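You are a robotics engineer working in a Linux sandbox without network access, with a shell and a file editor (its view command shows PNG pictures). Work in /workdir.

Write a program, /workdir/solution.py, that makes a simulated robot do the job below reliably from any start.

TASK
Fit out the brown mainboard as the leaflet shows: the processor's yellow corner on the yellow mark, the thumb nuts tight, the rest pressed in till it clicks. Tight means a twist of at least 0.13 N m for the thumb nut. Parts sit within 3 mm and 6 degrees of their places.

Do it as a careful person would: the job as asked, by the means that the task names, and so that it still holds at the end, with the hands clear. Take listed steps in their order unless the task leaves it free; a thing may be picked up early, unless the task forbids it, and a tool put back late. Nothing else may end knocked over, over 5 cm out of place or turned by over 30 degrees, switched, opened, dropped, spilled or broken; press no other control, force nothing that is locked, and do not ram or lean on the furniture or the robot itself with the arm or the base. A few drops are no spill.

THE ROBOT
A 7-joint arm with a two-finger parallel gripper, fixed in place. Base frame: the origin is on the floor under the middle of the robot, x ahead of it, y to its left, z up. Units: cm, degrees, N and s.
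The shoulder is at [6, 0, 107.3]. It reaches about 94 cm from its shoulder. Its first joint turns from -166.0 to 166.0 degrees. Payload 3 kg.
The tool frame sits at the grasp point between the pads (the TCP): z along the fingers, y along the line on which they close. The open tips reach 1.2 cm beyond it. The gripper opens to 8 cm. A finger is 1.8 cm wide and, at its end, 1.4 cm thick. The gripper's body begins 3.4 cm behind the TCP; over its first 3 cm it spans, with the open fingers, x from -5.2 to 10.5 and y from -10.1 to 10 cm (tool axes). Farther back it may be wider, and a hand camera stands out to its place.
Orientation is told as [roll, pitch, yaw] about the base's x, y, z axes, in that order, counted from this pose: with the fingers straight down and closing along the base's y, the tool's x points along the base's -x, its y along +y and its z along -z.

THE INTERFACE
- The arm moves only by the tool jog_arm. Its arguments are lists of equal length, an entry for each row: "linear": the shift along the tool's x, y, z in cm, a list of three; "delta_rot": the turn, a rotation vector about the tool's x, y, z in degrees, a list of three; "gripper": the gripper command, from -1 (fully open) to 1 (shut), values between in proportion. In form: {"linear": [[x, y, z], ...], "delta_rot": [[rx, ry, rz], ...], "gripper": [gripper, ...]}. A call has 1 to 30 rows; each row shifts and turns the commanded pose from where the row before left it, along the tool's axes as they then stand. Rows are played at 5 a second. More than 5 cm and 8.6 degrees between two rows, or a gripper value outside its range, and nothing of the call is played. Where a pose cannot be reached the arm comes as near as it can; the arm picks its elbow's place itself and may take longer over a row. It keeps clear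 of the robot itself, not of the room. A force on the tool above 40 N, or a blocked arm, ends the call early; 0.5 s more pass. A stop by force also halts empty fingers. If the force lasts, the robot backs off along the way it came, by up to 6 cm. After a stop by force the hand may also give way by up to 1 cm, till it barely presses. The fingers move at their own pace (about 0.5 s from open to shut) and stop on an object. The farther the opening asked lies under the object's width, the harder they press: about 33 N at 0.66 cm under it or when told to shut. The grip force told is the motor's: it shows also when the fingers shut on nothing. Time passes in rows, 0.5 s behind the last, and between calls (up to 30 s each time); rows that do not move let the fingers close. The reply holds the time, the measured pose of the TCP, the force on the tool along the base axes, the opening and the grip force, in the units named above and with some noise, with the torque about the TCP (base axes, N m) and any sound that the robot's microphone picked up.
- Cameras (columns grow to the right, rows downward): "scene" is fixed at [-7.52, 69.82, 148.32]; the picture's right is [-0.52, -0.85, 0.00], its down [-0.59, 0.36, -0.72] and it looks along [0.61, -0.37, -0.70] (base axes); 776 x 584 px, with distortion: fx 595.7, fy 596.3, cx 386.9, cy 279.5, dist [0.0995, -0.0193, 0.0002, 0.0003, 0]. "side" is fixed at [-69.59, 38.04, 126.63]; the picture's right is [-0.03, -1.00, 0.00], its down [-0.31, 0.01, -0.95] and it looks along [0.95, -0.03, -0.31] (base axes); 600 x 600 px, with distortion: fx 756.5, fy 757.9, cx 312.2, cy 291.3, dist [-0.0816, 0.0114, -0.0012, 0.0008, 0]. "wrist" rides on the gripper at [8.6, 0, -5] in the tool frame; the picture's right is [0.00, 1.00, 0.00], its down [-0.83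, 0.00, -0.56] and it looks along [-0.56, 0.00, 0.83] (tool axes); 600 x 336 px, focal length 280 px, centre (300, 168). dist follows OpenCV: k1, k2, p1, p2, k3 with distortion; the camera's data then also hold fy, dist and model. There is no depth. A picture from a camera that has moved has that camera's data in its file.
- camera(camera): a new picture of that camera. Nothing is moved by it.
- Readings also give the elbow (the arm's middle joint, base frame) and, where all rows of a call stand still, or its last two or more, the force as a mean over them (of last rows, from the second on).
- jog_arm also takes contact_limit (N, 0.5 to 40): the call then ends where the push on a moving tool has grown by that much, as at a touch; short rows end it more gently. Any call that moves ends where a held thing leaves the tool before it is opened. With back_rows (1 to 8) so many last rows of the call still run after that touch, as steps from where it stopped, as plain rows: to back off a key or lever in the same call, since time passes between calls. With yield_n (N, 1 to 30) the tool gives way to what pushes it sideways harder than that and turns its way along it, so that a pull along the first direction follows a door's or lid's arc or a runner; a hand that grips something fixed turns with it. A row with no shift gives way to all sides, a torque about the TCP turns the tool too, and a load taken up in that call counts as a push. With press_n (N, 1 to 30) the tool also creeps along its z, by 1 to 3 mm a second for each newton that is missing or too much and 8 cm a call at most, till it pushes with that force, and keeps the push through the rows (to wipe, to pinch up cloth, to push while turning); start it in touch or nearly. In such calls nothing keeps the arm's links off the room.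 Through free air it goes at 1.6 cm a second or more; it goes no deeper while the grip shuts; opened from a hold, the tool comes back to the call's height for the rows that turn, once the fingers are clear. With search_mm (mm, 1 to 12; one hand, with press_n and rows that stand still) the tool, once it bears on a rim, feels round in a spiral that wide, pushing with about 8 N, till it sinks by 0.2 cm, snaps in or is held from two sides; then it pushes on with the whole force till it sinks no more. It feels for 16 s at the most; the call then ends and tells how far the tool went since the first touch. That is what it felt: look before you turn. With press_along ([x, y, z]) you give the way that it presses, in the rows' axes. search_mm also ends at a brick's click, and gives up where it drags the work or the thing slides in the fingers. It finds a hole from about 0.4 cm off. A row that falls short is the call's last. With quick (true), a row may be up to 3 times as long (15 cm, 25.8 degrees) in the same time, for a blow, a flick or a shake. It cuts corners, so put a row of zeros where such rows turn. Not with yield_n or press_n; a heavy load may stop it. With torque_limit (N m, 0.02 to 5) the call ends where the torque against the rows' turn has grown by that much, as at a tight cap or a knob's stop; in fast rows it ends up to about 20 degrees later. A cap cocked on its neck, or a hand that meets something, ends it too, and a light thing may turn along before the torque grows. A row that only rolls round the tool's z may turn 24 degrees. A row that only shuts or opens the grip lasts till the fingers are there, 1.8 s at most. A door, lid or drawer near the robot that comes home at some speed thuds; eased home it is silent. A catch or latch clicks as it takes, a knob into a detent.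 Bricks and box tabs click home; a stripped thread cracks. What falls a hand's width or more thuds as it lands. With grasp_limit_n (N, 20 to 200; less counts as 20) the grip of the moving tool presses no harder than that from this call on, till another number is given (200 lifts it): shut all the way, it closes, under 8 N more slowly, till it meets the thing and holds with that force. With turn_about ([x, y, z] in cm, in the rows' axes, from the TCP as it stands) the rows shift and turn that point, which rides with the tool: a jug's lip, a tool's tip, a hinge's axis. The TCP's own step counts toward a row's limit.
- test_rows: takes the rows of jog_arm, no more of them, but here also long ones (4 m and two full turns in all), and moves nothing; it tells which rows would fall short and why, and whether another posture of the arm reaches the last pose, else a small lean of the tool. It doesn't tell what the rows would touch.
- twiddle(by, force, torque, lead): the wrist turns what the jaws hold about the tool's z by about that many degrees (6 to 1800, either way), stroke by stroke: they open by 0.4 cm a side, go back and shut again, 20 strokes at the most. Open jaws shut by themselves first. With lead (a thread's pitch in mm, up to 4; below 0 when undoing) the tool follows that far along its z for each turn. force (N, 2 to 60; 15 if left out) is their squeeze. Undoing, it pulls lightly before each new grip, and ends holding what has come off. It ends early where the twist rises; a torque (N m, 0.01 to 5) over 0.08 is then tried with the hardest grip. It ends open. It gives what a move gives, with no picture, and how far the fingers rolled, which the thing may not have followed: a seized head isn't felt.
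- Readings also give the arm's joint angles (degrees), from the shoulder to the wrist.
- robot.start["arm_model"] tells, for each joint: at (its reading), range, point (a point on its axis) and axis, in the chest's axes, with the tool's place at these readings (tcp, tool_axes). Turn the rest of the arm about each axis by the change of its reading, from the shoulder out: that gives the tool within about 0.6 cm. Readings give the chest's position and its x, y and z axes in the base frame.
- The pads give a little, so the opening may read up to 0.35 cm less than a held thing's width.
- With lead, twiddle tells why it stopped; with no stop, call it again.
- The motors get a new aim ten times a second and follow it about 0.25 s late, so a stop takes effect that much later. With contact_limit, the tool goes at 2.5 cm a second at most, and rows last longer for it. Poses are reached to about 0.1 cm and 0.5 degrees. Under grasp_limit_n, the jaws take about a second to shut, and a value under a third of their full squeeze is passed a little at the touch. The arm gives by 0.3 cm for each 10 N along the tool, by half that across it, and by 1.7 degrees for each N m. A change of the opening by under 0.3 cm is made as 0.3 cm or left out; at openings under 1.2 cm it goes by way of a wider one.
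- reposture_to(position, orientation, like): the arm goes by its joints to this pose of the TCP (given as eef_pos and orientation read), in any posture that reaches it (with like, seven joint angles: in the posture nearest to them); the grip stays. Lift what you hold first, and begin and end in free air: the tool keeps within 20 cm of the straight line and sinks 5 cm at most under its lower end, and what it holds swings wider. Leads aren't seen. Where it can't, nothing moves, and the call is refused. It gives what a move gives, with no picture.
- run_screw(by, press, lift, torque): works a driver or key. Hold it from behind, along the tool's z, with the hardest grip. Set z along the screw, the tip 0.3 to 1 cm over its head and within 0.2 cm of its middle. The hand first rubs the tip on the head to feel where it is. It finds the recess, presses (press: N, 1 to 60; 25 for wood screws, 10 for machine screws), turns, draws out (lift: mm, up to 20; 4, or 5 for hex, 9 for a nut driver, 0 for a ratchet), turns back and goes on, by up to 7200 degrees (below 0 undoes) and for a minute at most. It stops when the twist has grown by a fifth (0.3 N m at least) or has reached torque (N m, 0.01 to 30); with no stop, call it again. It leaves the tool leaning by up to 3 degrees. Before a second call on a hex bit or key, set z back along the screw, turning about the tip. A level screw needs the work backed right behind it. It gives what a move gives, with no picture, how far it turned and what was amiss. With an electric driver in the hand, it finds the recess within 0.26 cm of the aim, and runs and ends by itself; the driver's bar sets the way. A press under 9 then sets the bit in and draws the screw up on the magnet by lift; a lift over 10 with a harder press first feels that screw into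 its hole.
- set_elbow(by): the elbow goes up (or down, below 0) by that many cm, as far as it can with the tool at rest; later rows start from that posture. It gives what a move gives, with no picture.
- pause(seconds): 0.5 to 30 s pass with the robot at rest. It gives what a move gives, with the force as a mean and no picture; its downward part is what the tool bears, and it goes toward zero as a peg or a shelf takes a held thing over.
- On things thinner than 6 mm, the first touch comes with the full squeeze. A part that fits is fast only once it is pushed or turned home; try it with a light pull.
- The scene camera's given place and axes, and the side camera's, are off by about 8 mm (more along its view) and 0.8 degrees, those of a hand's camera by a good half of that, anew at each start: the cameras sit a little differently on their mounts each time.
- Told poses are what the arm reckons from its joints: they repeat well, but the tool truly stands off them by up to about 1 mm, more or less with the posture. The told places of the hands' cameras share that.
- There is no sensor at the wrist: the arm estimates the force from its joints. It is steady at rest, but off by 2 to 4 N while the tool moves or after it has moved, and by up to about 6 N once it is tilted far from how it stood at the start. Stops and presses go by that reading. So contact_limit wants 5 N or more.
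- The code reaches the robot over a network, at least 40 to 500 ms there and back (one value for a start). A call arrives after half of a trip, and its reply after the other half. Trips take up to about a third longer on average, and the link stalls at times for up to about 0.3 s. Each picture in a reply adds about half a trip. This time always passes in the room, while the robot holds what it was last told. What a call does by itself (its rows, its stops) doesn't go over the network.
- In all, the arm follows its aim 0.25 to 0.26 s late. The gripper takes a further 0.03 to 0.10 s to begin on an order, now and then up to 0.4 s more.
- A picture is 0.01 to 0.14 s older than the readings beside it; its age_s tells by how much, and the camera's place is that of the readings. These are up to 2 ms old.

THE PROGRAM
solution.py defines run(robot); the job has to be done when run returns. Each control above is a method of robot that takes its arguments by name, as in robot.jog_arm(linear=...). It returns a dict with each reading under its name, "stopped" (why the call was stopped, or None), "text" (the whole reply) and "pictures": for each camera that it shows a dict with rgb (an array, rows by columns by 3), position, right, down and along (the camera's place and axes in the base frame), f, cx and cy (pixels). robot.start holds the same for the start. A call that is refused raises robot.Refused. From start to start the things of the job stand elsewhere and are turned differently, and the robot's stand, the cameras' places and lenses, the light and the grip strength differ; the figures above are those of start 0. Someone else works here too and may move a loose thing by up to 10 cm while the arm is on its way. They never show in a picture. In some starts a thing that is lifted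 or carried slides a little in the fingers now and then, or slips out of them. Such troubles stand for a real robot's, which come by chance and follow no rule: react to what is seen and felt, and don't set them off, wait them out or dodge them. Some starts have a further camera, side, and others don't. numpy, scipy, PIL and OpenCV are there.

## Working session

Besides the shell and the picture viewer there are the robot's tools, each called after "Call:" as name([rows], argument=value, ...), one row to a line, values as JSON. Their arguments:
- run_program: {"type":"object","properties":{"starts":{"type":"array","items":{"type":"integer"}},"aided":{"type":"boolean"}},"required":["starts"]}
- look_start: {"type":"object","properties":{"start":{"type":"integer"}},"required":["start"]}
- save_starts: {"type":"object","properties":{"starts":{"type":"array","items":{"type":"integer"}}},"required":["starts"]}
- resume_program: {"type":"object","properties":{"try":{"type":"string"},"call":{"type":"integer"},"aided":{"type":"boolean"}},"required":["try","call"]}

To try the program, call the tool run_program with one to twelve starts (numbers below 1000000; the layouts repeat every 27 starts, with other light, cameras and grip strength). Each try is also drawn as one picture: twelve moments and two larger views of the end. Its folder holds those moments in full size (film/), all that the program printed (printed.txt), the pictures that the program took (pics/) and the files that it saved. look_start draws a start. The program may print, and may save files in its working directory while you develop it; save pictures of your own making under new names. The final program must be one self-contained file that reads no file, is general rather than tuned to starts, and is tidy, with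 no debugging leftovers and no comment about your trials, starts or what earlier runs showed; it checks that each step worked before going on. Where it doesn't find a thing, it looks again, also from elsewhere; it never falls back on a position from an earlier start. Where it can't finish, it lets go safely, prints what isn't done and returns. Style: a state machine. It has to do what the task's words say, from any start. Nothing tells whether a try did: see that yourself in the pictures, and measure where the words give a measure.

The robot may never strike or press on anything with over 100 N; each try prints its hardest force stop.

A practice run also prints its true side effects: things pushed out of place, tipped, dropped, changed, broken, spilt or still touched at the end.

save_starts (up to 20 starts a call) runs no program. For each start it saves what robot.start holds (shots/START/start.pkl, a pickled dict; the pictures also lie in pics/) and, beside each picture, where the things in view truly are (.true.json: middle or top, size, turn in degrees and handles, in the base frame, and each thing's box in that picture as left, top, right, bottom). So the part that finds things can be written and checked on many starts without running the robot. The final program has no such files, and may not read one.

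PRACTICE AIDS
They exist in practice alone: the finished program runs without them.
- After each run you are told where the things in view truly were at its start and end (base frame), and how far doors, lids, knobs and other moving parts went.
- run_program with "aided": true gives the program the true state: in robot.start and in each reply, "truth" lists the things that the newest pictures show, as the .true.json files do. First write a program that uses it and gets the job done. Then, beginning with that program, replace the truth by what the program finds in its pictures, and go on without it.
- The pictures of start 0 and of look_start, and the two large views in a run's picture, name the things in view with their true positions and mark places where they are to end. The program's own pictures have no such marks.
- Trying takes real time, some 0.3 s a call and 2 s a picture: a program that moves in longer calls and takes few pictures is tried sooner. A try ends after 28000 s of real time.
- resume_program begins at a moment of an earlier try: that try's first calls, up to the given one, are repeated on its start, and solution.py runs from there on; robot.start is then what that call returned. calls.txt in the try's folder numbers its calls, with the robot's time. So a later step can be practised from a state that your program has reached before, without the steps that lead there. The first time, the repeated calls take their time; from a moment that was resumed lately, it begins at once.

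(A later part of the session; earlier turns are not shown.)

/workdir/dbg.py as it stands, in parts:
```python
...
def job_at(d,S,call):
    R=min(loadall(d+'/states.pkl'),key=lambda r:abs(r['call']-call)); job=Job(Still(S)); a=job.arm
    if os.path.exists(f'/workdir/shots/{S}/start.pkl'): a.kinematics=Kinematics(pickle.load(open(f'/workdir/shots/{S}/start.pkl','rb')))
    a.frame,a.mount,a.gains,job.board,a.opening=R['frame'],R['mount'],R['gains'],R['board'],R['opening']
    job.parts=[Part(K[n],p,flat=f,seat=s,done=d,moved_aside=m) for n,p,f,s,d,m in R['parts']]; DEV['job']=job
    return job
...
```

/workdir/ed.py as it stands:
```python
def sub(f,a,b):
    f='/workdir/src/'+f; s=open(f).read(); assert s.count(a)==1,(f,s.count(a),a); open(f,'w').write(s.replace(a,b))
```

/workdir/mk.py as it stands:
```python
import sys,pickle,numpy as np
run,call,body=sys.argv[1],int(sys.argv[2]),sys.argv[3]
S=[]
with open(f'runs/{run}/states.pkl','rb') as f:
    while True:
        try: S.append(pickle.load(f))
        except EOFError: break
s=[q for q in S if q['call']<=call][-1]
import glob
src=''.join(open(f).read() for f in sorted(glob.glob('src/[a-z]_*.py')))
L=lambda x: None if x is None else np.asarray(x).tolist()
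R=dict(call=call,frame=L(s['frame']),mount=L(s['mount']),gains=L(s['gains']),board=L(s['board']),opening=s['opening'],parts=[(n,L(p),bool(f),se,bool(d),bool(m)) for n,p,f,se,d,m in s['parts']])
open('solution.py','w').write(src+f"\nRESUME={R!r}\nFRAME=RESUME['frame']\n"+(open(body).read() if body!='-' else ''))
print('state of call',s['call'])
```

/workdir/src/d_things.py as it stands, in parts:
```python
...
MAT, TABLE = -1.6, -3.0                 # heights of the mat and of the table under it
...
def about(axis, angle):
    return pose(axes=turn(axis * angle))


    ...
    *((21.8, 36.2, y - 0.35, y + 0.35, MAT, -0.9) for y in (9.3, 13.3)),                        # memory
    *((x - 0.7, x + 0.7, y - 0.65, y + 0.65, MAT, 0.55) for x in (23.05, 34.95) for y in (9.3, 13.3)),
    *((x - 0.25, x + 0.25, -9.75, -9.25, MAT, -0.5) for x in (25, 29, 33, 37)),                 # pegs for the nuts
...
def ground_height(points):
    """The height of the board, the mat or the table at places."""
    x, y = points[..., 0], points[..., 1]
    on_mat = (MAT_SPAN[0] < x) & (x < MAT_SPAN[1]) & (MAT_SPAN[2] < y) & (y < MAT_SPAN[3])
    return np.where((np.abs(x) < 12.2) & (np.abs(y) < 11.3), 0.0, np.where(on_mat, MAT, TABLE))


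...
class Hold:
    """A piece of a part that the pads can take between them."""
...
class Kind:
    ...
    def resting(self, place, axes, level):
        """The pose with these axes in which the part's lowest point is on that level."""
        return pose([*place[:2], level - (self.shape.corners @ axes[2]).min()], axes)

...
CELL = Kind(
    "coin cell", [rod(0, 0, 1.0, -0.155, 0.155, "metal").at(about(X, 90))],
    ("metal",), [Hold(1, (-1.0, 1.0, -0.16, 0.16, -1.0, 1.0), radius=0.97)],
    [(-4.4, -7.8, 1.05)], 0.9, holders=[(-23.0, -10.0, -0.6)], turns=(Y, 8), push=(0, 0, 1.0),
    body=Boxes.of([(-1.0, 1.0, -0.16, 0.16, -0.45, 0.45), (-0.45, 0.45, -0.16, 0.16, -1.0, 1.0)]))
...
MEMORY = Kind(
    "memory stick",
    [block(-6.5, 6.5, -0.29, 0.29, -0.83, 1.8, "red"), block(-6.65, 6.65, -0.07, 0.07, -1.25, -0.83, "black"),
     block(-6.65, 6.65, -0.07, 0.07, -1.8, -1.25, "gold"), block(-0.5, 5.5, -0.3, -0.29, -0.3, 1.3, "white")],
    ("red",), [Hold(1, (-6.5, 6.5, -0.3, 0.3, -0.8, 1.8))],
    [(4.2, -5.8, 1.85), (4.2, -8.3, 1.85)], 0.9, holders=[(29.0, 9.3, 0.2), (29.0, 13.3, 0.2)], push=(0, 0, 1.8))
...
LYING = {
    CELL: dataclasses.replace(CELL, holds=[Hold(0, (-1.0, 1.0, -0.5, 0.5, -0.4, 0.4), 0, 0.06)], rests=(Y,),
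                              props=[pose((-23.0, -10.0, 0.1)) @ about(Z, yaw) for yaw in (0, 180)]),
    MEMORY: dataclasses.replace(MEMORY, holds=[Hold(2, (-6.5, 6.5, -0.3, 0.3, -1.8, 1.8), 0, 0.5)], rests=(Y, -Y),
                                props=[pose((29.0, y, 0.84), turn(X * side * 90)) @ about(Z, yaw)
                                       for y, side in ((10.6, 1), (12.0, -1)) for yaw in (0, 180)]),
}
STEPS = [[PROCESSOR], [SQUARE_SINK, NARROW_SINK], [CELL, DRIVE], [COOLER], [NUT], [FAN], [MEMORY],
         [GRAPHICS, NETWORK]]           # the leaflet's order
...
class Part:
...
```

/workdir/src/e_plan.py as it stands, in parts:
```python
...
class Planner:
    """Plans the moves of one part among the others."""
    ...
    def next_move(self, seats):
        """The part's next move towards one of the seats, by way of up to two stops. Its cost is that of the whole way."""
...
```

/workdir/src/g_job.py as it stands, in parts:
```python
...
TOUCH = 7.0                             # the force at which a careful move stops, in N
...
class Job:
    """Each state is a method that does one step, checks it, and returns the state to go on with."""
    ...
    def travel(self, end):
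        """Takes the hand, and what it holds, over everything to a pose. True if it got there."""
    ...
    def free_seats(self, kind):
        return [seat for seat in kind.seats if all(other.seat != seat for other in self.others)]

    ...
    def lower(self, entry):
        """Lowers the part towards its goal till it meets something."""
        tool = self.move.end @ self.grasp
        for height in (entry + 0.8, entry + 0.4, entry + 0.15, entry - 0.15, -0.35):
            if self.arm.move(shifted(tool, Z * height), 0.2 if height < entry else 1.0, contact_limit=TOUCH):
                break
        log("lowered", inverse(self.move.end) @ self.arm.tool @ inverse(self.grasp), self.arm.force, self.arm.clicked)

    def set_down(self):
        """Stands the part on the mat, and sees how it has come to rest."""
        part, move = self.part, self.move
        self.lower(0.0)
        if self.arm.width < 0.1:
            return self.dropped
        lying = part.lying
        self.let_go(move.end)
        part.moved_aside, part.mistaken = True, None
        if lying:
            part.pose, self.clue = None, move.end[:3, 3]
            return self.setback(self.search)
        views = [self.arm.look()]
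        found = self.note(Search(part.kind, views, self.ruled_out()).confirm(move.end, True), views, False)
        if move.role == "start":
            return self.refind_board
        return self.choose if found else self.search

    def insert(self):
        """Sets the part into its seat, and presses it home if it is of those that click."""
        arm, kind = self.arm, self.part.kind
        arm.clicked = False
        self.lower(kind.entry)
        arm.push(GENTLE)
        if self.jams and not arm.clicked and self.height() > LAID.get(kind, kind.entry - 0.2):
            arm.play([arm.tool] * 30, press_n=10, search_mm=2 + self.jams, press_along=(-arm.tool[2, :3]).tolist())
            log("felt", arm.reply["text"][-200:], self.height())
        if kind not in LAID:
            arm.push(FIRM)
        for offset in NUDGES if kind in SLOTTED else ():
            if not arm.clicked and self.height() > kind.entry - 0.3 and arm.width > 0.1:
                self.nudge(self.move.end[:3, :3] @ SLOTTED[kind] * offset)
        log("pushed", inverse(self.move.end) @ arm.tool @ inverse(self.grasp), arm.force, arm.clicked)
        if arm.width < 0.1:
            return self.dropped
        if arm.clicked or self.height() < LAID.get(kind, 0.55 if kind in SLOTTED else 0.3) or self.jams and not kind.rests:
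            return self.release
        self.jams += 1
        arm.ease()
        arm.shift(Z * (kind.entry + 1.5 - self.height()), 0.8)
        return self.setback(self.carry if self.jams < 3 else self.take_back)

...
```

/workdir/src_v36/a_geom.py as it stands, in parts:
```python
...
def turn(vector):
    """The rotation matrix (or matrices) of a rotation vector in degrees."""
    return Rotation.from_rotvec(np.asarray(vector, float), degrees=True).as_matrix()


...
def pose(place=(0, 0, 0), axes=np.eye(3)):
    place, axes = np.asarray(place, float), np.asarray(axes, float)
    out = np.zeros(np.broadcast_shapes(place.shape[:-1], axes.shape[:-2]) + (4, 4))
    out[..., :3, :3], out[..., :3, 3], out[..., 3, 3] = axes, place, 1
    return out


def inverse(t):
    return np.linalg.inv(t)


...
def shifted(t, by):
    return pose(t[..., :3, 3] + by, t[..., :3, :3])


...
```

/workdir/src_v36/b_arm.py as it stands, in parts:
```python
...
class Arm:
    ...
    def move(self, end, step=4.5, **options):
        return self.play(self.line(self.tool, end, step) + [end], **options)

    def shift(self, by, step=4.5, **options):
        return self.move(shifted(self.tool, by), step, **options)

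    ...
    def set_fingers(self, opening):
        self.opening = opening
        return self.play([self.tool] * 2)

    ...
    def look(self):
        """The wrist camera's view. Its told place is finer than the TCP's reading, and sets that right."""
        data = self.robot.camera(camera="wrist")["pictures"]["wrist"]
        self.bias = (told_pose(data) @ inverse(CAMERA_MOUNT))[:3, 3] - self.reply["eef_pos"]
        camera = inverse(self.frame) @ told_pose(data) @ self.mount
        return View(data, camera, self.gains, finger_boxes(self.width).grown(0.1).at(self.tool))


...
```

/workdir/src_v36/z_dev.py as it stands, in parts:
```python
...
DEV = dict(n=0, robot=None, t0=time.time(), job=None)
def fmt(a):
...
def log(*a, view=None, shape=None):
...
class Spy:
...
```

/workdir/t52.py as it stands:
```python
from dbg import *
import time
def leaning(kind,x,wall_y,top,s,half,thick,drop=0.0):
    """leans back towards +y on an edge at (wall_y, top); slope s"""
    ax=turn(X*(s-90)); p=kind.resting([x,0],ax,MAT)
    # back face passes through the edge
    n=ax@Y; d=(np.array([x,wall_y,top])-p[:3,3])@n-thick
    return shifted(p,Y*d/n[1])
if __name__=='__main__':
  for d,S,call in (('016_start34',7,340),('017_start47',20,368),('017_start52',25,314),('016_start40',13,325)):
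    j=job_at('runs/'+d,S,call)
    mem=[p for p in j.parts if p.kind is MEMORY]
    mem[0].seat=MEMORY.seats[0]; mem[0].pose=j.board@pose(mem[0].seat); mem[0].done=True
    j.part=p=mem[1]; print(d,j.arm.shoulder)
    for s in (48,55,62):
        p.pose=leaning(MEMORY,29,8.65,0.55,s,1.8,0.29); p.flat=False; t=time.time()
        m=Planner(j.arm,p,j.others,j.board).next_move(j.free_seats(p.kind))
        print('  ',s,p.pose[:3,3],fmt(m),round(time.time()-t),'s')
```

View /workdir/view/m.jpg

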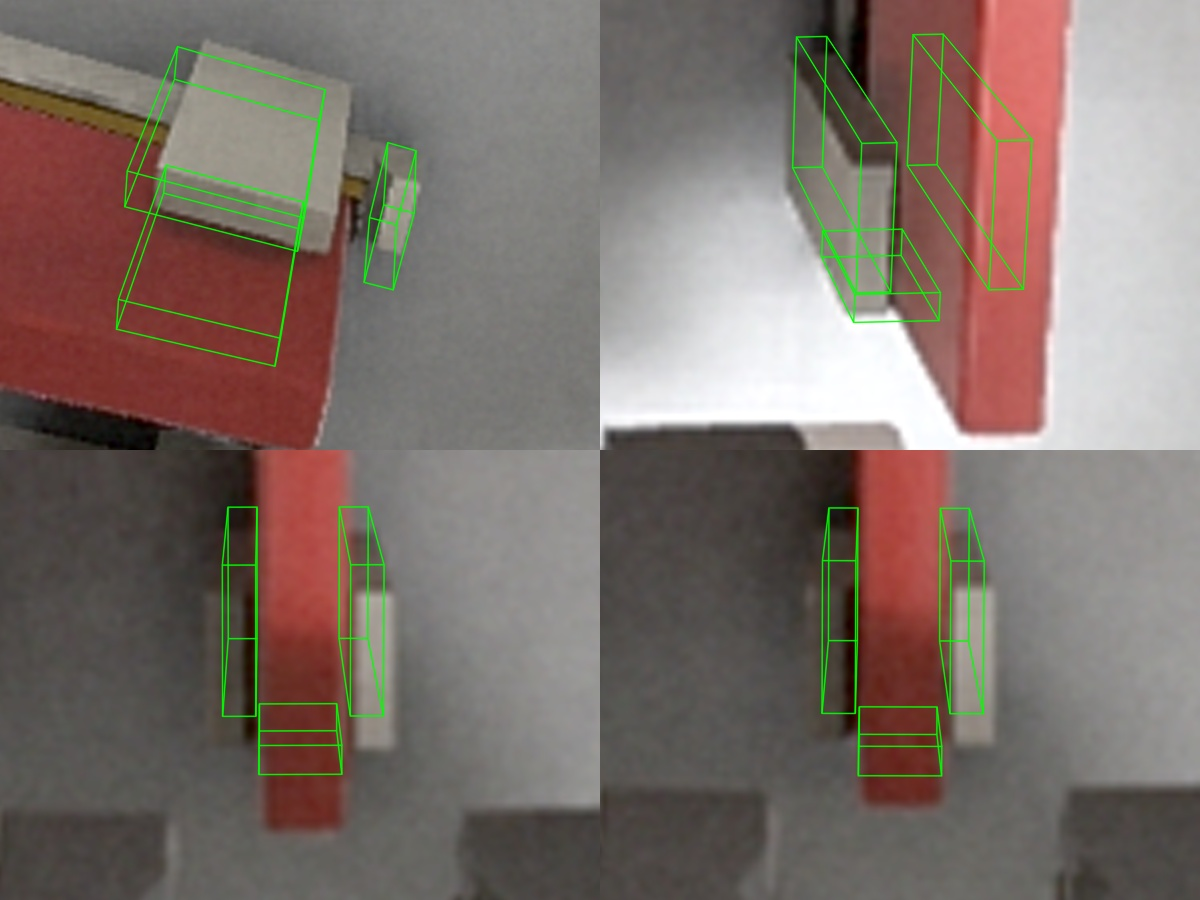

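```bash
cd /workdir && python - <<'E'
from ed import sub
sub('d_things.py','''props=[pose((29.0, y, 0.84), turn(X * side * 90)) @ about(Z, yaw)
                                       for y, side in ((10.6, 1), (12.0, -1)) for yaw in (0, 180)]),''','''props=[pose((21.92, 9.1, 0.84), turn(Y * 90)) @ about(Z, yaw) for yaw in (90, -90)]),''')
sub('d_things.py','*((x - 0.7, x + 0.7, y - 0.65, y + 0.65, MAT, 0.55) for x in (23.05, 34.95) for y in (9.3, 13.3)),','*((x - 0.6, x + 0.6, y - 0.75, y + 0.75, MAT, 0.55) for x in (23.15, 34.85) for y in (9.3, 13.3)),')
E
./build.sh; cat > t53.py <<'E'
from t52 import *
def ramp(s):
    t=leaning(MEMORY,-9.1,22.55,0.55,s,1.8,0.29)
    return about(Z,-90)@t
if __name__=='__main__':
  print([q[:3,:3] for q in LYING[MEMORY].props])
  for d,S,call in (('016_start34',7,340),('017_start47',20,368),('016_start40',13,325)):
    j=job_at('runs/'+d,S,call)
    mem=[p for p in j.parts if p.kind is MEMORY]
    mem[0].seat=MEMORY.seats[0]; mem[0].pose=j.board@pose(mem[0].seat); mem[0].done=True
    j.part=p=mem[1]; print(d,j.arm.shoulder)
    for s in (42,48,55,60):
        p.pose=ramp(s); p.flat=False; t=time.time()
        m=Planner(j.arm,p,j.others,j.board).next_move(j.free_seats(p.kind))
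        print('  ',s,p.pose[:3,3],fmt(m),round(time.time()-t),'s')
    for side in (1,-1):
      for xy,yaw in (((22,2),10),((28,-3),80),((28,5),170),((5,-9.5),0)):
        p.pose=MEMORY.resting(xy,turn(Z*yaw)@turn(X*90*side),MAT if xy[0]>13 else 1.14); p.flat=True; t=time.time()
        m=Planner(j.arm,p,j.others,j.board).next_move(j.free_seats(p.kind))
        print('   flat',side,xy,fmt(m), None if m.end is None else m.end[:3,2],round(time.time()-t),'s')
E
OMP_NUM_THREADS=1 python t53.py; grep -n "choose" runs/034_start74/log.txt | tail -8
```

```text
2257 solution.py
[array([[ 0., -0.,  1.],
       [ 1.,  0.,  0.],
       [-0.,  1.,  0.]]), array([[ 0.,  0.,  1.],
       [-1.,  0.,  0.],
       [-0., -1.,  0.]])]
016_start34 [ -9.28 -63.78  32.29]
   42 [21.12  9.1  -0.34] NONE 1 s
   48 [21.47  9.1  -0.22] cost 16.2 skew (0, 21) w 0.6 at [2.51 0.   1.66] lean 22 yaw -4 -> seat [ 4.2 -8.3  1.8] lean 7 yaw 90 2 s
   55 [21.75  9.1  -0.09] cost 11.7 skew (0, 14) w 0.6 at [2.51 0.   1.66] lean 22 yaw -3 -> seat [ 4.2 -8.3  1.8] lean 7 yaw 90 3 s
   60 [21.89  9.1  -0.01] cost 8.2 skew (0, 7) w 0.6 at [2.51 0.   1.66] lean 24 yaw -2 -> seat [ 4.2 -8.3  1.8] lean 7 yaw 90 3 s
   flat 1 (22, 2) NONE None 0 s
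   flat 1 (28, -3) NONE None 0 s
   flat 1 (28, 5) NONE None 0 s
   flat 1 (5, -9.5) cost 22.5 skew (-19, 0) w 3.6 at [5.74 1.05 0.  ] lean 0 yaw -109 -> spot [-35.    3.   -1.3] lean 0 yaw 30 [0.87 0.5  0.  ] 5 s
   flat -1 (22, 2) NONE None 0 s
   flat -1 (28, -3) NONE None 0 s
   flat -1 (28, 5) NONE None 0 s
   flat -1 (5, -9.5) cost 18.3 skew (-9, 0) w 3.6 at [ 6.72 -0.33  0.  ] lean 53 yaw -99 -> spot [21.9  9.1  0.8] lean 53 yaw -180 [1. 0. 0.] 3 s
017_start47 [-14.16 -63.81  32.27]
   42 [21.12  9.1  -0.34] cost 21.2 skew (0, 21) w 0.6 at [3.93 0.   1.64] lean 30 yaw -9 -> seat [ 4.2 -8.3  1.8] lean 15 yaw 90 1 s
   48 [21.47  9.1  -0.22] cost 16.1 skew (0, 14) w 0.6 at [3.93 0.   1.64] lean 31 yaw -7 -> seat [ 4.2 -8.3  1.8] lean 15 yaw 90 1 s
   55 [21.75  9.1  -0.09] cost 10.8 skew (0, 7) w 0.6 at [3.93 0.   1.64] lean 31 yaw -6 -> seat [ 4.2 -8.3  1.8] lean 15 yaw 90 2 s
   60 [21.89  9.1  -0.01] cost 6.3 skew (0, 0) w 0.6 at [5.14 0.   1.67] lean 33 yaw -4 -> seat [ 4.2 -8.3  1.8] lean 15 yaw 90 2 s
   flat 1 (22, 2) cost 3.9 skew (0, 0) w 3.6 at [-0.15  1.13  0.  ] lean 7 yaw -80 -> spot [21.9  9.1  0.8] lean 7 yaw 0 [1. 0. 0.] 0 s
   flat 1 (28, -3) cost 1.8 skew (0, 0) w 3.6 at [-3.45  1.05  0.  ] lean 0 yaw -10 -> spot [21.9  9.1  0.8] lean 0 yaw 0 [1. 0. 0.] 0 s
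   flat 1 (28, 5) cost 17.0 skew (9, 0) w 3.6 at [0.15 1.13 0.  ] lean 8 yaw 89 -> spot [29.  -1.  -1.3] lean 8 yaw 60 [0.5  0.87 0.  ] 1 s
   flat 1 (5, -9.5) cost 21.4 skew (-19, 0) w 3.6 at [5.74 1.05 0.  ] lean 0 yaw 71 -> spot [25.  -1.  -1.3] lean 0 yaw 90 [ 0. -1.  0.] 5 s
   flat -1 (22, 2) cost 2.0 skew (0, 0) w 3.6 at [ 3.45 -1.05  0.  ] lean 0 yaw 100 -> spot [21.9  9.1  0.8] lean 0 yaw 0 [1. 0. 0.] 0 s
   flat -1 (28, -3) cost 3.4 skew (0, 0) w 3.6 at [ 3.45 -1.05  0.  ] lean 0 yaw 170 -> spot [21.9  9.1  0.8] lean 0 yaw 0 [1. 0. 0.] 0 s
   flat -1 (28, 5) cost 10.1 skew (9, 0) w 3.6 at [ 0.15 -1.13  0.  ] lean 8 yaw -91 -> spot [21.9  9.1  0.8] lean 8 yaw 0 [1. 0. 0.] 1 s
   flat -1 (5, -9.5) cost 17.8 skew (-9, 0) w 3.6 at [ 6.72 -0.33  0.  ] lean 53 yaw -99 -> spot [21.9  9.1  0.8] lean 53 yaw -180 [1. 0. 0.] 3 s
016_start40 [  0.93 -63.76  32.31]
   42 [21.12  9.1  -0.34] cost 16.6 skew (0, 21) w 0.6 at [2.51 0.   1.66] lean 28 yaw -4 -> seat [ 4.2 -8.3  1.8] lean 7 yaw 90 2 s
   48 [21.47  9.1  -0.22] cost 12.3 skew (0, 14) w 0.6 at [2.51 0.   1.66] lean 29 yaw -4 -> seat [ 4.2 -8.3  1.8] lean 7 yaw 90 3 s
   55 [21.75  9.1  -0.09] cost 7.1 skew (0, 0) w 0.6 at [2.63 0.   2.61] lean 36 yaw -2 -> seat [ 4.2 -8.3  1.8] lean 7 yaw 90 3 s
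   60 [21.89  9.1  -0.01] cost 4.1 skew (0, 0) w 0.6 at [2.51 0.   1.66] lean 31 yaw -2 -> seat [ 4.2 -8.3  1.8] lean 7 yaw 90 0 s
   flat 1 (22, 2) cost 2.1 skew (0, 0) w 3.6 at [0.   1.05 0.  ] lean 0 yaw -80 -> spot [21.9  9.1  0.8] lean 0 yaw 0 [1. 0. 0.] 0 s
   flat 1 (28, -3) cost 1.8 skew (0, 0) w 3.6 at [-3.45  1.05  0.  ] lean 0 yaw -10 -> spot [21.9  9.1  0.8] lean 0 yaw 0 [1. 0. 0.] 0 s
   flat 1 (28, 5) cost 1.8 skew (0, 0) w 3.6 at [-3.45  1.05  0.  ] lean 0 yaw 80 -> spot [21.9  9.1  0.8] lean 0 yaw 0 [1. 0. 0.] 0 s
   flat 1 (5, -9.5) cost 21.2 skew (-19, 0) w 3.6 at [5.74 1.05 0.  ] lean 0 yaw 71 -> spot [25.  -1.  -1.3] lean 0 yaw 90 [ 0. -1.  0.] 6 s
   flat -1 (22, 2) cost 1.9 skew (0, 0) w 3.6 at [ 3.45 -1.05  0.  ] lean 0 yaw 100 -> spot [21.9  9.1  0.8] lean 0 yaw 0 [1. 0. 0.] 0 s
   flat -1 (28, -3) cost 2.5 skew (0, 0) w 3.6 at [ 3.45 -1.05  0.  ] lean 0 yaw 170 -> spot [21.9  9.1  0.8] lean 0 yaw 0 [1. 0. 0.] 0 s
   flat -1 (28, 5) cost 2.2 skew (0, 0) w 3.6 at [ 0.   -1.05  0.  ] lean 0 yaw -100 -> spot [21.9  9.1  0.8] lean 0 yaw 0 [1. 0. 0.] 0 s
   flat -1 (5, -9.5) cost 12.1 skew (-14, 0) w 3.6 at [ 6.25 -0.91  0.  ] lean 23 yaw 76 -> spot [21.9  9.1  0.8] lean 23 yaw 0 [1. 0. 0.] 4 s
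239:356 t928  == choose thumb nut
255:381 t973  == choose orange fan
285:419 t1038  == choose memory stick
305:458 t1106  == choose memory stick
321:482 t1152  == choose graphics card
338:503 t1206  == choose network card
351:519 t1251  == choose network card
367:541 t1297  == choose network card
```

```bash
cd /workdir && cat > x6.py <<'E'

def run(robot):
    DEV['robot']=Spy(robot); DEV['job']=j=Job(DEV['robot']); arm=j.arm
    R=RESUME; K={k.name:k for st in STEPS for k in st}; A=lambda x:None if x is None else np.array(x)
    arm.frame,arm.mount,arm.gains,j.board=A(R['frame']),A(R['mount']),A(R['gains']),A(R['board']); DEV['robot'].calls=R['call']
    j.parts=[Part(K[n],A(p),flat=f,seat=s,done=d,moved_aside=m) for n,p,f,s,d,m in R['parts']]
    kind=K[KIND]
    j.parts=[p for p in j.parts]
    state=j.choose
    while state!=j.carry or j.part.kind is not kind: state=state()
    j.travel(pose(DROP[:3],turn(Z*DROP[3])@turn(X*DROP[4]))@j.grasp)
    arm.set_fingers(4.0)
    state=j.dropped
    try:
        while state and not all(p.done for p in j.parts if p.kind is kind):
            log("==", state.__name__, j.part.kind.name); state=state()
    except Exception: print(traceback.format_exc())
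    arm.shift(8*Z)
    print('setbacks',[(p.kind.name,p.setbacks) for p in j.parts if p.setbacks])
E
cp x6.py /tmp/b.py; echo 'KIND="memory stick"; DROP=(22,-1,3,20,15)' >> /tmp/b.py; python mk.py 034_start74 458 /tmp/b.py
```

```text
state of call 458
```

Call:
resume_program(try="034_start74", call=458)

```text
start 74: the program crashed; ended at 1251 s after 68 calls; force stops 5, the hardest at 40 N; side effects: none; picture: runs/037_start74/film.png
truly, at the start (base frame, cm): processor middle [67.2, 15.6, 74.4], turned -45.0 degrees; finned cooler middle [76.4, 19.8, 75.0], turned -45.0 degrees; thumb nut middle [79.9, 6.7, 75.3], turned -135.0 degrees; thumb nut middle [70.3, 5.8, 75.3], turned -10.0 degrees; thumb nut middle [75.4, 4.9, 75.3], turned -124.0 degrees; thumb nut middle [75.7, -1.2, 75.3], turned -32.0 degrees; orange fan middle [85.0, 14.2, 74.1], turned -32.0 degrees; memory stick middle [88.2, 21.1, 75.2], turned -45.0 degrees; memory stick middle [91.1, 23.9, 75.2], turned -45.0 degrees; graphics card middle [47.4, 50.0, 76.8], turned -45.0 degrees; network card middle [32.8, 43.7, 74.1], turned 168.0 degrees; blue drive middle [35.8, 63.2, 74.0], turned -179.0 degrees; square heat sink middle [41.7, 51.9, 74.1], turned -168.0 degrees; narrow heat sink middle [25.8, 53.0, 74.4], turned -81.0 degrees; coin cell middle [37.8, 44.2, 74.4], turned -45.0 degrees; brown mainboard middle [61.2, 35.0, 75.7], turned -45.0 degrees
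truly, at the end (base frame, cm): processor middle [66.3, 32.9, 75.5], turned -45.0 degrees; finned cooler middle [66.4, 32.9, 77.3], turned -45.0 degrees; thumb nut middle [66.4, 38.4, 78.1], turned -130.0 degrees; thumb nut middle [60.8, 32.9, 78.1], turned -32.0 degrees; thumb nut middle [71.8, 32.9, 78.1], turned -163.0 degrees; thumb nut middle [66.3, 27.4, 78.1], turned -19.0 degrees; orange fan middle [66.4, 32.9, 79.0], turned -45.0 degrees; memory stick middle [58.1, 25.9, 76.7], turned -45.0 degrees; memory stick middle [60.0, 27.8, 76.9], turned -46.0 degrees; graphics card middle [59.1, 41.6, 78.4], turned -46.0 degrees; network card middle [58.6, 48.4, 77.8], turned -45.0 degrees; blue drive middle [61.7, 38.7, 75.6], turned -45.0 degrees; square heat sink middle [49.9, 36.1, 75.7], turned 135.0 degrees; narrow heat sink middle [70.5, 28.6, 76.0], turned 135.0 degrees; coin cell middle [52.6, 32.5, 76.0], turned -45.0 degrees; mainboard leaflet middle [77.0, 58.0, 85.7], turned -45.0 degrees
The board is fitted out.
Traceback (most recent call last):
  File "solution.py", line 2270, in run
    while state!=j.carry or j.part.kind is not kind: state=state()
                                                           ~~~~~^^
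TypeError: 'NoneType' object is not callable
```

```bash
cd /workdir && python mk.py 034_start74 419 /tmp/b.py
```

```text
state of call 419
```

Call:
resume_program(try="034_start74", call=419)

```text
start 74: the program ran to its end; ended at 1236 s after 87 calls; force stops 5, the hardest at 40 N; side effects: none; picture: runs/038_start74/film.png
truly, at the start (base frame, cm): processor middle [67.2, 15.6, 74.4], turned -45.0 degrees; finned cooler middle [76.4, 19.8, 75.0], turned -45.0 degrees; thumb nut middle [79.9, 6.7, 75.3], turned -135.0 degrees; thumb nut middle [70.3, 5.8, 75.3], turned -10.0 degrees; thumb nut middle [75.4, 4.9, 75.3], turned -124.0 degrees; thumb nut middle [75.7, -1.2, 75.3], turned -32.0 degrees; orange fan middle [85.0, 14.2, 74.1], turned -32.0 degrees; memory stick middle [88.2, 21.1, 75.2], turned -45.0 degrees; memory stick middle [91.1, 23.9, 75.2], turned -45.0 degrees; graphics card middle [47.4, 50.0, 76.8], turned -45.0 degrees; network card middle [32.8, 43.7, 74.1], turned 168.0 degrees; blue drive middle [35.8, 63.2, 74.0], turned -179.0 degrees; square heat sink middle [41.7, 51.9, 74.1], turned -168.0 degrees; narrow heat sink middle [25.8, 53.0, 74.4], turned -81.0 degrees; coin cell middle [37.8, 44.2, 74.4], turned -45.0 degrees; brown mainboard middle [61.2, 35.0, 75.7], turned -45.0 degrees
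truly, at the end (base frame, cm): processor middle [66.3, 32.9, 75.5], turned -45.0 degrees; finned cooler middle [66.4, 32.9, 77.3], turned -45.0 degrees; thumb nut middle [66.3, 38.4, 78.1], turned -130.0 degrees; thumb nut middle [60.8, 32.9, 78.1], turned -32.0 degrees; thumb nut middle [71.8, 32.9, 78.1], turned -162.0 degrees; thumb nut middle [66.3, 27.4, 78.1], turned -19.0 degrees; orange fan middle [66.4, 32.9, 79.0], turned -45.0 degrees; memory stick middle [58.3, 26.1, 76.8], turned -45.0 degrees; memory stick middle [60.0, 27.9, 76.9], turned -45.0 degrees; graphics card middle [47.4, 50.0, 76.8], turned -45.0 degrees; network card middle [32.9, 43.8, 74.1], turned 167.0 degrees; blue drive middle [61.7, 38.7, 75.6], turned -45.0 degrees; square heat sink middle [49.9, 36.1, 75.7], turned 135.0 degrees; narrow heat sink middle [70.5, 28.6, 76.0], turned 135.0 degrees; coin cell middle [52.6, 32.5, 76.0], turned -45.0 degrees; brown mainboard middle [61.2, 34.9, 75.7], turned -45.0 degrees
setbacks [('memory stick', 2)]
```

```bash
cd /workdir && cut -c1-210 runs/038_start74/log.txt | head -90
```

```text
419 t0  plan memory stick cost 5.6 skew (0, 0) w 0.6 at [-4.55  0.    1.71] lean 30 yaw 90 -> seat [ 4.2 -8.3  1.8] lean 30 yaw 90
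421 t1042 #1 hover [sup 0.91 col 0.85 m 1.87 flat  at [29.   9.4  0.2] up [ 0. -0.  1.]] d [-0.02  0.04 -0.01]r[ 0.2 -0.  -0.3]
421 t1042  hover2 [sup 0.91 col 0.86 m 2.00 flat  at [29.   9.4  0.2] up [0. 0. 1.]] d [-0.02  0.05 -0.01]r[ 0.3 -0.  -0.3]
426 t1051  shut 0.54 0.60 [ 1.06 -3.46  1.9 ] [ 0.   -0.02  0.03]r[-0.4 -0.3 -0.1]
427 t1054  lifted [ 0.02 -0.07  0.02]r[ 0.1 -0.   0.1] [ 2.05 -2.47  0.1 ] 0.54
429 t1059  == dropped memory stick
429 t1059  == search memory stick
435 t1072 #2 sight [sup 0.79 col 0.69 m 2.18 flat  at [22.4 -2.  -1.4] up [0. 1. 0.]] memory stick
439 t1083 #3 sight [sup 0.71 col 0.70 m 2.34 flat  at [22.4 -2.  -1.3] up [0. 1. 0.]] memory stick
439 t1083  == choose memory stick
439 t1083  plan memory stick cost 2.8 skew (0, 0) w 3.6 at [-3.45  1.05  0.  ] lean 0 yaw -71 -> spot [21.9  9.1  0.8] lean 0 yaw 0
439 t1083  == approach memory stick
441 t1093 #4 hover [sup 0.79 col 0.81 m 2.14 flat  at [22.4 -2.  -1.4] up [ 0.  1. -0.]] d [ 0.07  0.01 -0.04]r[ 0.2 -0.2  0.2]
441 t1093  hover2 [sup 0.74 col 0.72 m 2.41 flat  at [22.4 -2.  -1.3] up [ 0.  1. -0.]] d [0.   0.   0.01]r[ 0.1 -0.   0. ]
441 t1093  == take memory stick
446 t1108  shut 3.51 3.60 [ 2.62 -3.46  4.9 ] [ 0.   -0.06  0.09]r[-0.1  0.2  0. ]
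446 t1108  == lift memory stick
448 t1112  lifted [-0.07  0.06 -0.07]r[ 0. -0.  0.] [ 3.04 -1.77 -1.4 ] 3.51
448 t1112  == carry memory stick
450 t1116 #5 in hand [sup 0.74 n 112 at [21.88  9.07  2.4 ]] d [-0.01  0.02  0.03]r[-0.  -0.1  0.2] 0 0.74 3.51
450 t1116  == set_down memory stick
455 t1124  lowered [ 0.05 -0.19  0.04]r[ 0.1 -0.3  0.2] [ 1.49 -3.46  4.9 ] False
458 t1129  == search memory stick
465 t1146 #6 sight [sup 0.74 col 0.69 m 1.95 FREE  at [21.9  9.3 -0.1] up [0.  0.5 0.8]] memory stick
469 t1159 #7 sight [sup 0.69 col 0.68 m 2.04 FREE  at [21.8  9.3 -0.1] up [-0.   0.5  0.8]] memory stick
469 t1159  == choose memory stick
469 t1159  plan memory stick cost 9.2 skew (0, 0) w 0.6 at [-6.52  0.    2.28] lean 35 yaw -3 -> seat [ 4.2 -8.3  1.8] lean 15 yaw -90
469 t1159  == approach memory stick
471 t1171 #8 hover [sup 0.84 col 0.60 m 1.47 FREE  at [21.8  9.4 -0.1] up [0.  0.6 0.8]] d [0.01 0.08 0.  ]r[0.7 1.5 0.3]
471 t1171  hover2 [sup 0.71 col 0.67 m 2.06 FREE  at [21.8  9.3 -0.1] up [0.  0.5 0.8]] d [0.   0.01 0.  ]r[0.6 0.8 0.2]
471 t1171  == take memory stick
475 t1185  shut 0.51 0.60 [3.11 0.43 3.7 ] [0.   0.03 0.06]r[ 0.1 -0.2  0. ]
475 t1185  == lift memory stick
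476 t1188  lifted [ 0.07  0.02 -0.05]r[0.1 0.1 0.1] [ 3.39 -0.28  1.7 ] 0.51
476 t1188  == carry memory stick
478 t1193 #9 in hand [sup 0.74 n 63 at [ 4.29 -8.35  4.3 ]] d [-0.04 -0.01 -0.02]r[ 0.1 -0.  -0.1] 0 0.74 0.51
478 t1193 #10 board [sup 0.85 n 353 at [ 0.09  0.05 -0.05]] d [ 0.09  0.05 -0.05]r[ 0.  -0.  -0.1] 0.85 0.86
478 t1193  == insert memory stick
483 t1202  lowered [-0.04  0.01  0.37]r[ 0.1  0.2 -0.1] [0.57 0.14 2.4 ] False
494 t1216  pushed [-0.14  0.04 -0.43]r[ 0.7  0.  -0.1] [-0.13 -2.38 29.  ] False
494 t1216  == release memory stick
501 t1224 #11 board [sup 0.76 n 374 at [ 0.1  -0.01 -0.03]] d [ 0.1  -0.01 -0.03]r[ 0.  -0.  -0.1] 0.76 0.78
501 t1224 #12 sits [sup 0.90 n 219 at [ 4.36 -8.43  1.87]] d [ 0.08 -0.11  0.05]r[ 1.4 -1.6 -0. ]
501 t1224  == press memory stick
504 t1233  pressed [ 0.01 -0.04 -0.01]r[-0.   0.2  0. ] [ 2.55 -1.41  4.3 ] True
```

```bash
cd /workdir && python - <<'E'
from ed import sub
sub('d_things.py','''props=[pose((-23.0, -10.0, 0.1)) @ about(Z, yaw) for yaw in (0, 180)]),''','''props=[pose((-23.0, -10.0, -0.15)) @ about(Z, yaw) @ about(X, slant)
                                     for yaw in (0, 180) for slant in (50, -50)]),''')
sub('g_job.py','''        part, move = self.part, self.move
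        self.lower(0.0)
''','''        part, move = self.part, self.move
        if part.kind is CELL and move.end[2, 3] > -1 and part.lying:
            self.swivel()
        self.lower(0.0)
''')
sub('g_job.py','''    def insert(self):''','''    def swivel(self):
        """Turns the cell upright between the pads, by pushing its lower rim against the side of its holder."""
        tool = self.move.end @ self.grasp
        for aside, height in ((1.8, 1.5), (1.8, 0.0), (0.6, 0.0), (0.8, 0.0), (0.8, 1.0), (0.0, 1.0)):
            self.arm.move(shifted(tool, [0, aside * np.sign(tool[1, 2]), height]), 0.3, contact_limit=2 * TOUCH)
            log("swivel", (self.arm.tool - tool)[:3, 3], self.arm.force, self.arm.width); self.arm.look()

    def insert(self):''')
E
./build.sh; cat > t51.py <<'E'
from dbg import *
import time
for d,S,call in (('034_start71',71,129),('034_start74',74,130),('034_start78',78,120),('034_start55',55,100)):
  j=job_at('runs/'+d,S,call); j.part=p=next(q for q in j.parts if q.kind is CELL); print(d,j.arm.shoulder,[q.kind.name for q in j.parts if q.done])
  for xy in ([-5.35,-9.7],[-18,-8],[-15,-10],[-3,-5]):
   for side in (1,-1):
    p.pose=CELL.resting(xy,turn(Z*30)@turn(X*90*side),ground_height(np.array(xy))); p.flat=True; t=time.time()
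    m=Planner(j.arm,p,j.others,j.board).next_move(j.free_seats(p.kind))
    print('  ',xy,fmt(m),None if m.end is None else (inverse(m.grasp)[:3,3],(m.end@m.grasp)[:3,2]),round(time.time()-t),'s')
E
OMP_NUM_THREADS=1 python t51.py
```

```text
2267 solution.py
034_start71 [-19.11 -53.79  32.26] ['processor', 'square heat sink', 'narrow heat sink']
   [-5.35, -9.7] cost 21.4 skew (-19, 0) w 2.0 at [0.   1.35 0.35] lean 23 yaw 11 -> spot [-23.  -10.   -0.2] lean 18 yaw 0 (array([-0.84, -0.  ,  1.12]), array([-0.  ,  0.3 , -0.95])) 9 s
   [-5.35, -9.7] cost 26.5 skew (9, 0) w 2.0 at [ 0.   -1.29  0.94] lean 8 yaw -6 -> spot [-17.  -13.   -1.4] lean 7 yaw 120 (array([-0.76,  0.  ,  1.4 ]), array([-0.11, -0.07, -0.99])) 8 s
   [-18, -8] cost 8.1 skew (0, 0) w 2.0 at [ 0.    1.57 -0.25] lean 22 yaw -105 -> spot [-23.  -10.   -0.2] lean 18 yaw 0 (array([-0.84,  0.  ,  1.36]), array([ 0.  ,  0.3 , -0.95])) 2 s
   [-18, -8] cost 8.1 skew (0, 0) w 2.0 at [ 0.   -1.57  0.25] lean 23 yaw -105 -> spot [-23.  -10.   -0.2] lean 17 yaw 0 (array([-0.84,  0.  ,  1.36]), array([ 0.  ,  0.3 , -0.95])) 2 s
   [-15, -10] cost 5.9 skew (0, 0) w 2.0 at [0.   1.63 0.13] lean 38 yaw 75 -> spot [-23.  -10.   -0.2] lean 2 yaw 0 (array([-0.88,  0.  ,  1.37]), array([ 0.  ,  0.04, -1.  ])) 1 s
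   [-15, -10] cost 5.9 skew (0, 0) w 2.0 at [ 0.   -1.63  0.13] lean 38 yaw 75 -> spot [-23.  -10.   -0.2] lean 2 yaw 0 (array([-0.88, -0.  ,  1.37]), array([ 0.  ,  0.04, -1.  ])) 1 s
   [-3, -5] cost 5.9 skew (0, 0) w 2.0 at [0.   1.63 0.13] lean 38 yaw 30 -> spot [-23.  -10.   -0.2] lean 2 yaw 0 (array([-0.88,  0.  ,  1.37]), array([ 0.  ,  0.04, -1.  ])) 1 s
   [-3, -5] cost 5.9 skew (0, 0) w 2.0 at [ 0.   -1.63  0.13] lean 38 yaw 30 -> spot [-23.  -10.   -0.2] lean 2 yaw 0 (array([-0.88, -0.  ,  1.37]), array([ 0.  ,  0.04, -1.  ])) 1 s
034_start74 [-14.15 -63.74  32.25] ['processor', 'square heat sink', 'narrow heat sink']
   [-5.35, -9.7] cost 21.4 skew (14, 0) w 2.0 at [0.   1.58 0.43] lean 23 yaw -1 -> spot [-23.  -10.   -0.2] lean 28 yaw -39 (array([-1.  , -0.  ,  1.29]), array([-0.27,  0.39, -0.88])) 7 s
   [-5.35, -9.7] cost 22.9 skew (9, 0) w 2.0 at [ 0.   -1.33  0.74] lean 7 yaw -6 -> spot [-29.   -5.   -1.4] lean 8 yaw -60 (array([-0.91,  0.  ,  1.22]), array([-0.11, -0.07, -0.99])) 8 s
   [-18, -8] cost 7.0 skew (0, 0) w 2.0 at [0.   1.57 0.07] lean 22 yaw -105 -> spot [-23.  -10.   -0.2] lean 18 yaw 0 (array([-0.67, -0.  ,  1.43]), array([-0.  ,  0.3 , -0.95])) 1 s
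   [-18, -8] cost 7.0 skew (0, 0) w 2.0 at [ 0.   -1.57 -0.07] lean 22 yaw -105 -> spot [-23.  -10.   -0.2] lean 18 yaw 0 (array([-0.67, -0.  ,  1.43]), array([ 0.  ,  0.3 , -0.95])) 1 s
   [-15, -10] cost 7.2 skew (0, 0) w 2.0 at [ 0.    1.54 -0.09] lean 22 yaw -105 -> spot [-23.  -10.   -0.2] lean 18 yaw 0 (array([-0.5 , -0.  ,  1.46]), array([-0.  ,  0.3 , -0.95])) 1 s
   [-15, -10] cost 7.2 skew (0, 0) w 2.0 at [ 0.   -1.54 -0.09] lean 23 yaw -105 -> spot [-23.  -10.   -0.2] lean 17 yaw 0 (array([-0.5 ,  0.  ,  1.46]), array([ 0.  ,  0.3 , -0.95])) 1 s
   [-3, -5] cost 5.1 skew (0, 0) w 2.0 at [ 0.    1.63 -0.13] lean 38 yaw 30 -> spot [-23.  -10.   -0.2] lean 2 yaw 0 (array([-0.88, -0.  ,  1.37]), array([-0.  ,  0.04, -1.  ])) 1 s
   [-3, -5] cost 5.1 skew (0, 0) w 2.0 at [ 0.   -1.63  0.13] lean 38 yaw 30 -> spot [-23.  -10.   -0.2] lean 2 yaw 0 (array([-0.88, -0.  ,  1.37]), array([ 0.  ,  0.04, -1.  ])) 1 s
034_start78 [ -9.14 -63.81  32.21] ['processor', 'square heat sink', 'narrow heat sink', 'blue drive']
   [-5.35, -9.7] NONE None 0 s
   [-5.35, -9.7] NONE None 0 s
   [-18, -8] NONE None 0 s
   [-18, -8] NONE None 0 s
   [-15, -10] NONE None 0 s
   [-15, -10] NONE None 0 s
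   [-3, -5] NONE None 0 s
   [-3, -5] NONE None 0 s
034_start55 [-14.21 -58.69  32.3 ] ['processor', 'square heat sink']
   [-5.35, -9.7] cost 13.3 skew (9, 0) w 2.0 at [ 0.    1.29 -0.94] lean 7 yaw -6 -> spot [-23.  -10.   -0.2] lean 32 yaw 0 (array([-0.76,  0.  ,  1.4 ]), array([ 0.  , -0.54, -0.84])) 6 s
   [-5.35, -9.7] cost 13.3 skew (9, 0) w 2.0 at [ 0.   -1.29  0.94] lean 8 yaw -6 -> spot [-23.  -10.   -0.2] lean 32 yaw 0 (array([-0.76,  0.  ,  1.4 ]), array([-0.  , -0.54, -0.84])) 9 s
   [-18, -8] cost 3.8 skew (0, 0) w 2.0 at [0.   1.37 0.33] lean 8 yaw 120 -> spot [-23.  -10.   -0.2] lean 32 yaw 0 (array([-0.15, -0.  ,  1.4 ]), array([ 0.  , -0.54, -0.84])) 1 s
   [-18, -8] cost 3.8 skew (0, 0) w 2.0 at [ 0.   -1.37  0.33] lean 8 yaw 120 -> spot [-23.  -10.   -0.2] lean 32 yaw 0 (array([-0.15,  0.  ,  1.4 ]), array([-0.  , -0.54, -0.84])) 1 s
   [-15, -10] cost 4.0 skew (0, 0) w 2.0 at [ 0.    1.39 -0.37] lean 15 yaw 75 -> spot [-23.  -10.   -0.2] lean 25 yaw -180 (array([-0.  , -0.  ,  1.43]), array([ 0.  , -0.42, -0.91])) 1 s
   [-15, -10] cost 4.0 skew (0, 0) w 2.0 at [ 0.   -1.39 -0.37] lean 15 yaw 75 -> spot [-23.  -10.   -0.2] lean 25 yaw -180 (array([-0.  ,  0.  ,  1.43]), array([-0.  , -0.42, -0.91])) 1 s
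   [-3, -5] cost 4.0 skew (0, 0) w 2.0 at [ 0.    1.39 -0.37] lean 15 yaw 30 -> spot [-23.  -10.   -0.2] lean 25 yaw -180 (array([-0.  , -0.  ,  1.43]), array([ 0.  , -0.42, -0.91])) 1 s
   [-3, -5] cost 4.0 skew (0, 0) w 2.0 at [ 0.   -1.39 -0.37] lean 15 yaw 30 -> spot [-23.  -10.   -0.2] lean 25 yaw -180 (array([-0.  ,  0.  ,  1.43]), array([-0.  , -0.42, -0.91])) 1 s
```

```bash
cd /workdir && python - <<'E'
from ed import sub
sub('d_things.py','holds=[Hold(0, (-1.0, 1.0, -0.5, 0.5, -0.4, 0.4), 0, 0.06)]','holds=[Hold(0, (-1.0, 1.0, -0.25, 0.25, -0.15, 0.15), 0, 0.3)]')
sub('d_things.py','pose((-23.0, -10.0, -0.15))','pose((-23.0, -10.0, -0.3))')
sub('g_job.py','((1.8, 1.5), (1.8, 0.0), (0.6, 0.0), (0.8, 0.0), (0.8, 1.0), (0.0, 1.0))','((1.8, 1.5), (1.8, 0.15), (0.6, 0.15), (0.8, 0.15), (0.8, 1.2), (0.0, 1.2))')
E
./build.sh; sed -i "s/,('034_start78',78,120)//" t51.py; OMP_NUM_THREADS=1 python t51.py; grep -n "choose" runs/034_start55/log.txt | head -8
```

```text
2267 solution.py
034_start71 [-19.11 -53.79  32.26] ['processor', 'square heat sink', 'narrow heat sink']
   [-5.35, -9.7] NONE None 2 s
   [-5.35, -9.7] NONE None 3 s
   [-18, -8] NONE None 2 s
   [-18, -8] NONE None 12 s
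   [-15, -10] NONE None 2 s
   [-15, -10] NONE None 11 s
   [-3, -5] NONE None 2 s
   [-3, -5] NONE None 6 s
034_start74 [-14.15 -63.74  32.25] ['processor', 'square heat sink', 'narrow heat sink']
   [-5.35, -9.7] NONE None 1 s
   [-5.35, -9.7] NONE None 3 s
   [-18, -8] NONE None 2 s
   [-18, -8] NONE None 3 s
   [-15, -10] NONE None 2 s
   [-15, -10] NONE None 8 s
   [-3, -5] NONE None 2 s
   [-3, -5] NONE None 7 s
034_start55 [-14.21 -58.69  32.3 ] ['processor', 'square heat sink']
   [-5.35, -9.7] cost 16.8 skew (-19, 0) w 2.0 at [0.   1.12 0.63] lean 0 yaw 11 -> spot [-23.  -10.   -0.3] lean 40 yaw 0 (array([-0.63, -0.  ,  1.12]), array([ 0.  , -0.64, -0.77])) 1 s
   [-5.35, -9.7] cost 16.8 skew (-19, 0) w 2.0 at [ 0.   -1.12 -0.63] lean 0 yaw 11 -> spot [-23.  -10.   -0.3] lean 40 yaw 0 (array([-0.63, -0.  ,  1.12]), array([-0.  , -0.64, -0.77])) 2 s
   [-18, -8] cost 5.8 skew (0, 0) w 2.0 at [ 0.    1.12 -0.63] lean 0 yaw 75 -> spot [-23.  -10.   -0.3] lean 40 yaw 0 (array([-0.63,  0.  ,  1.12]), array([ 0.  , -0.64, -0.77])) 0 s
   [-18, -8] cost 5.8 skew (0, 0) w 2.0 at [ 0.   -1.12  0.63] lean 0 yaw 75 -> spot [-23.  -10.   -0.3] lean 40 yaw 0 (array([-0.63,  0.  ,  1.12]), array([-0.  , -0.64, -0.77])) 0 s
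   [-15, -10] cost 6.3 skew (0, 0) w 2.0 at [0.   1.12 0.63] lean 0 yaw -60 -> spot [-23.  -10.   -0.3] lean 40 yaw 0 (array([-0.63, -0.  ,  1.12]), array([ 0.  , -0.64, -0.77])) 0 s
   [-15, -10] cost 6.3 skew (0, 0) w 2.0 at [ 0.   -1.12 -0.63] lean 0 yaw -60 -> spot [-23.  -10.   -0.3] lean 40 yaw 0 (array([-0.63, -0.  ,  1.12]), array([-0.  , -0.64, -0.77])) 0 s
   [-3, -5] cost 10.3 skew (0, 0) w 2.0 at [ 0.    1.29 -0.37] lean 15 yaw 30 -> spot [-23.  -10.   -0.3] lean 25 yaw -180 (array([ 0.69, -0.  ,  1.15]), array([ 0.  ,  0.42, -0.91])) 1 s
   [-3, -5] cost 10.3 skew (0, 0) w 2.0 at [ 0.   -1.29 -0.37] lean 15 yaw 30 -> spot [-23.  -10.   -0.3] lean 25 yaw -180 (array([0.69, 0.  , 1.15]), array([ 0.  ,  0.42, -0.91])) 1 s
21:27 t62  == choose network card
39:46 t125  == choose processor
42:50 t133  == choose square heat sink
58:73 t179  == choose square heat sink
75:93 t229  == choose graphics card
91:118 t269  == choose narrow heat sink
107:137 t302  == choose coin cell
123:161 t344  == choose blue drive
```

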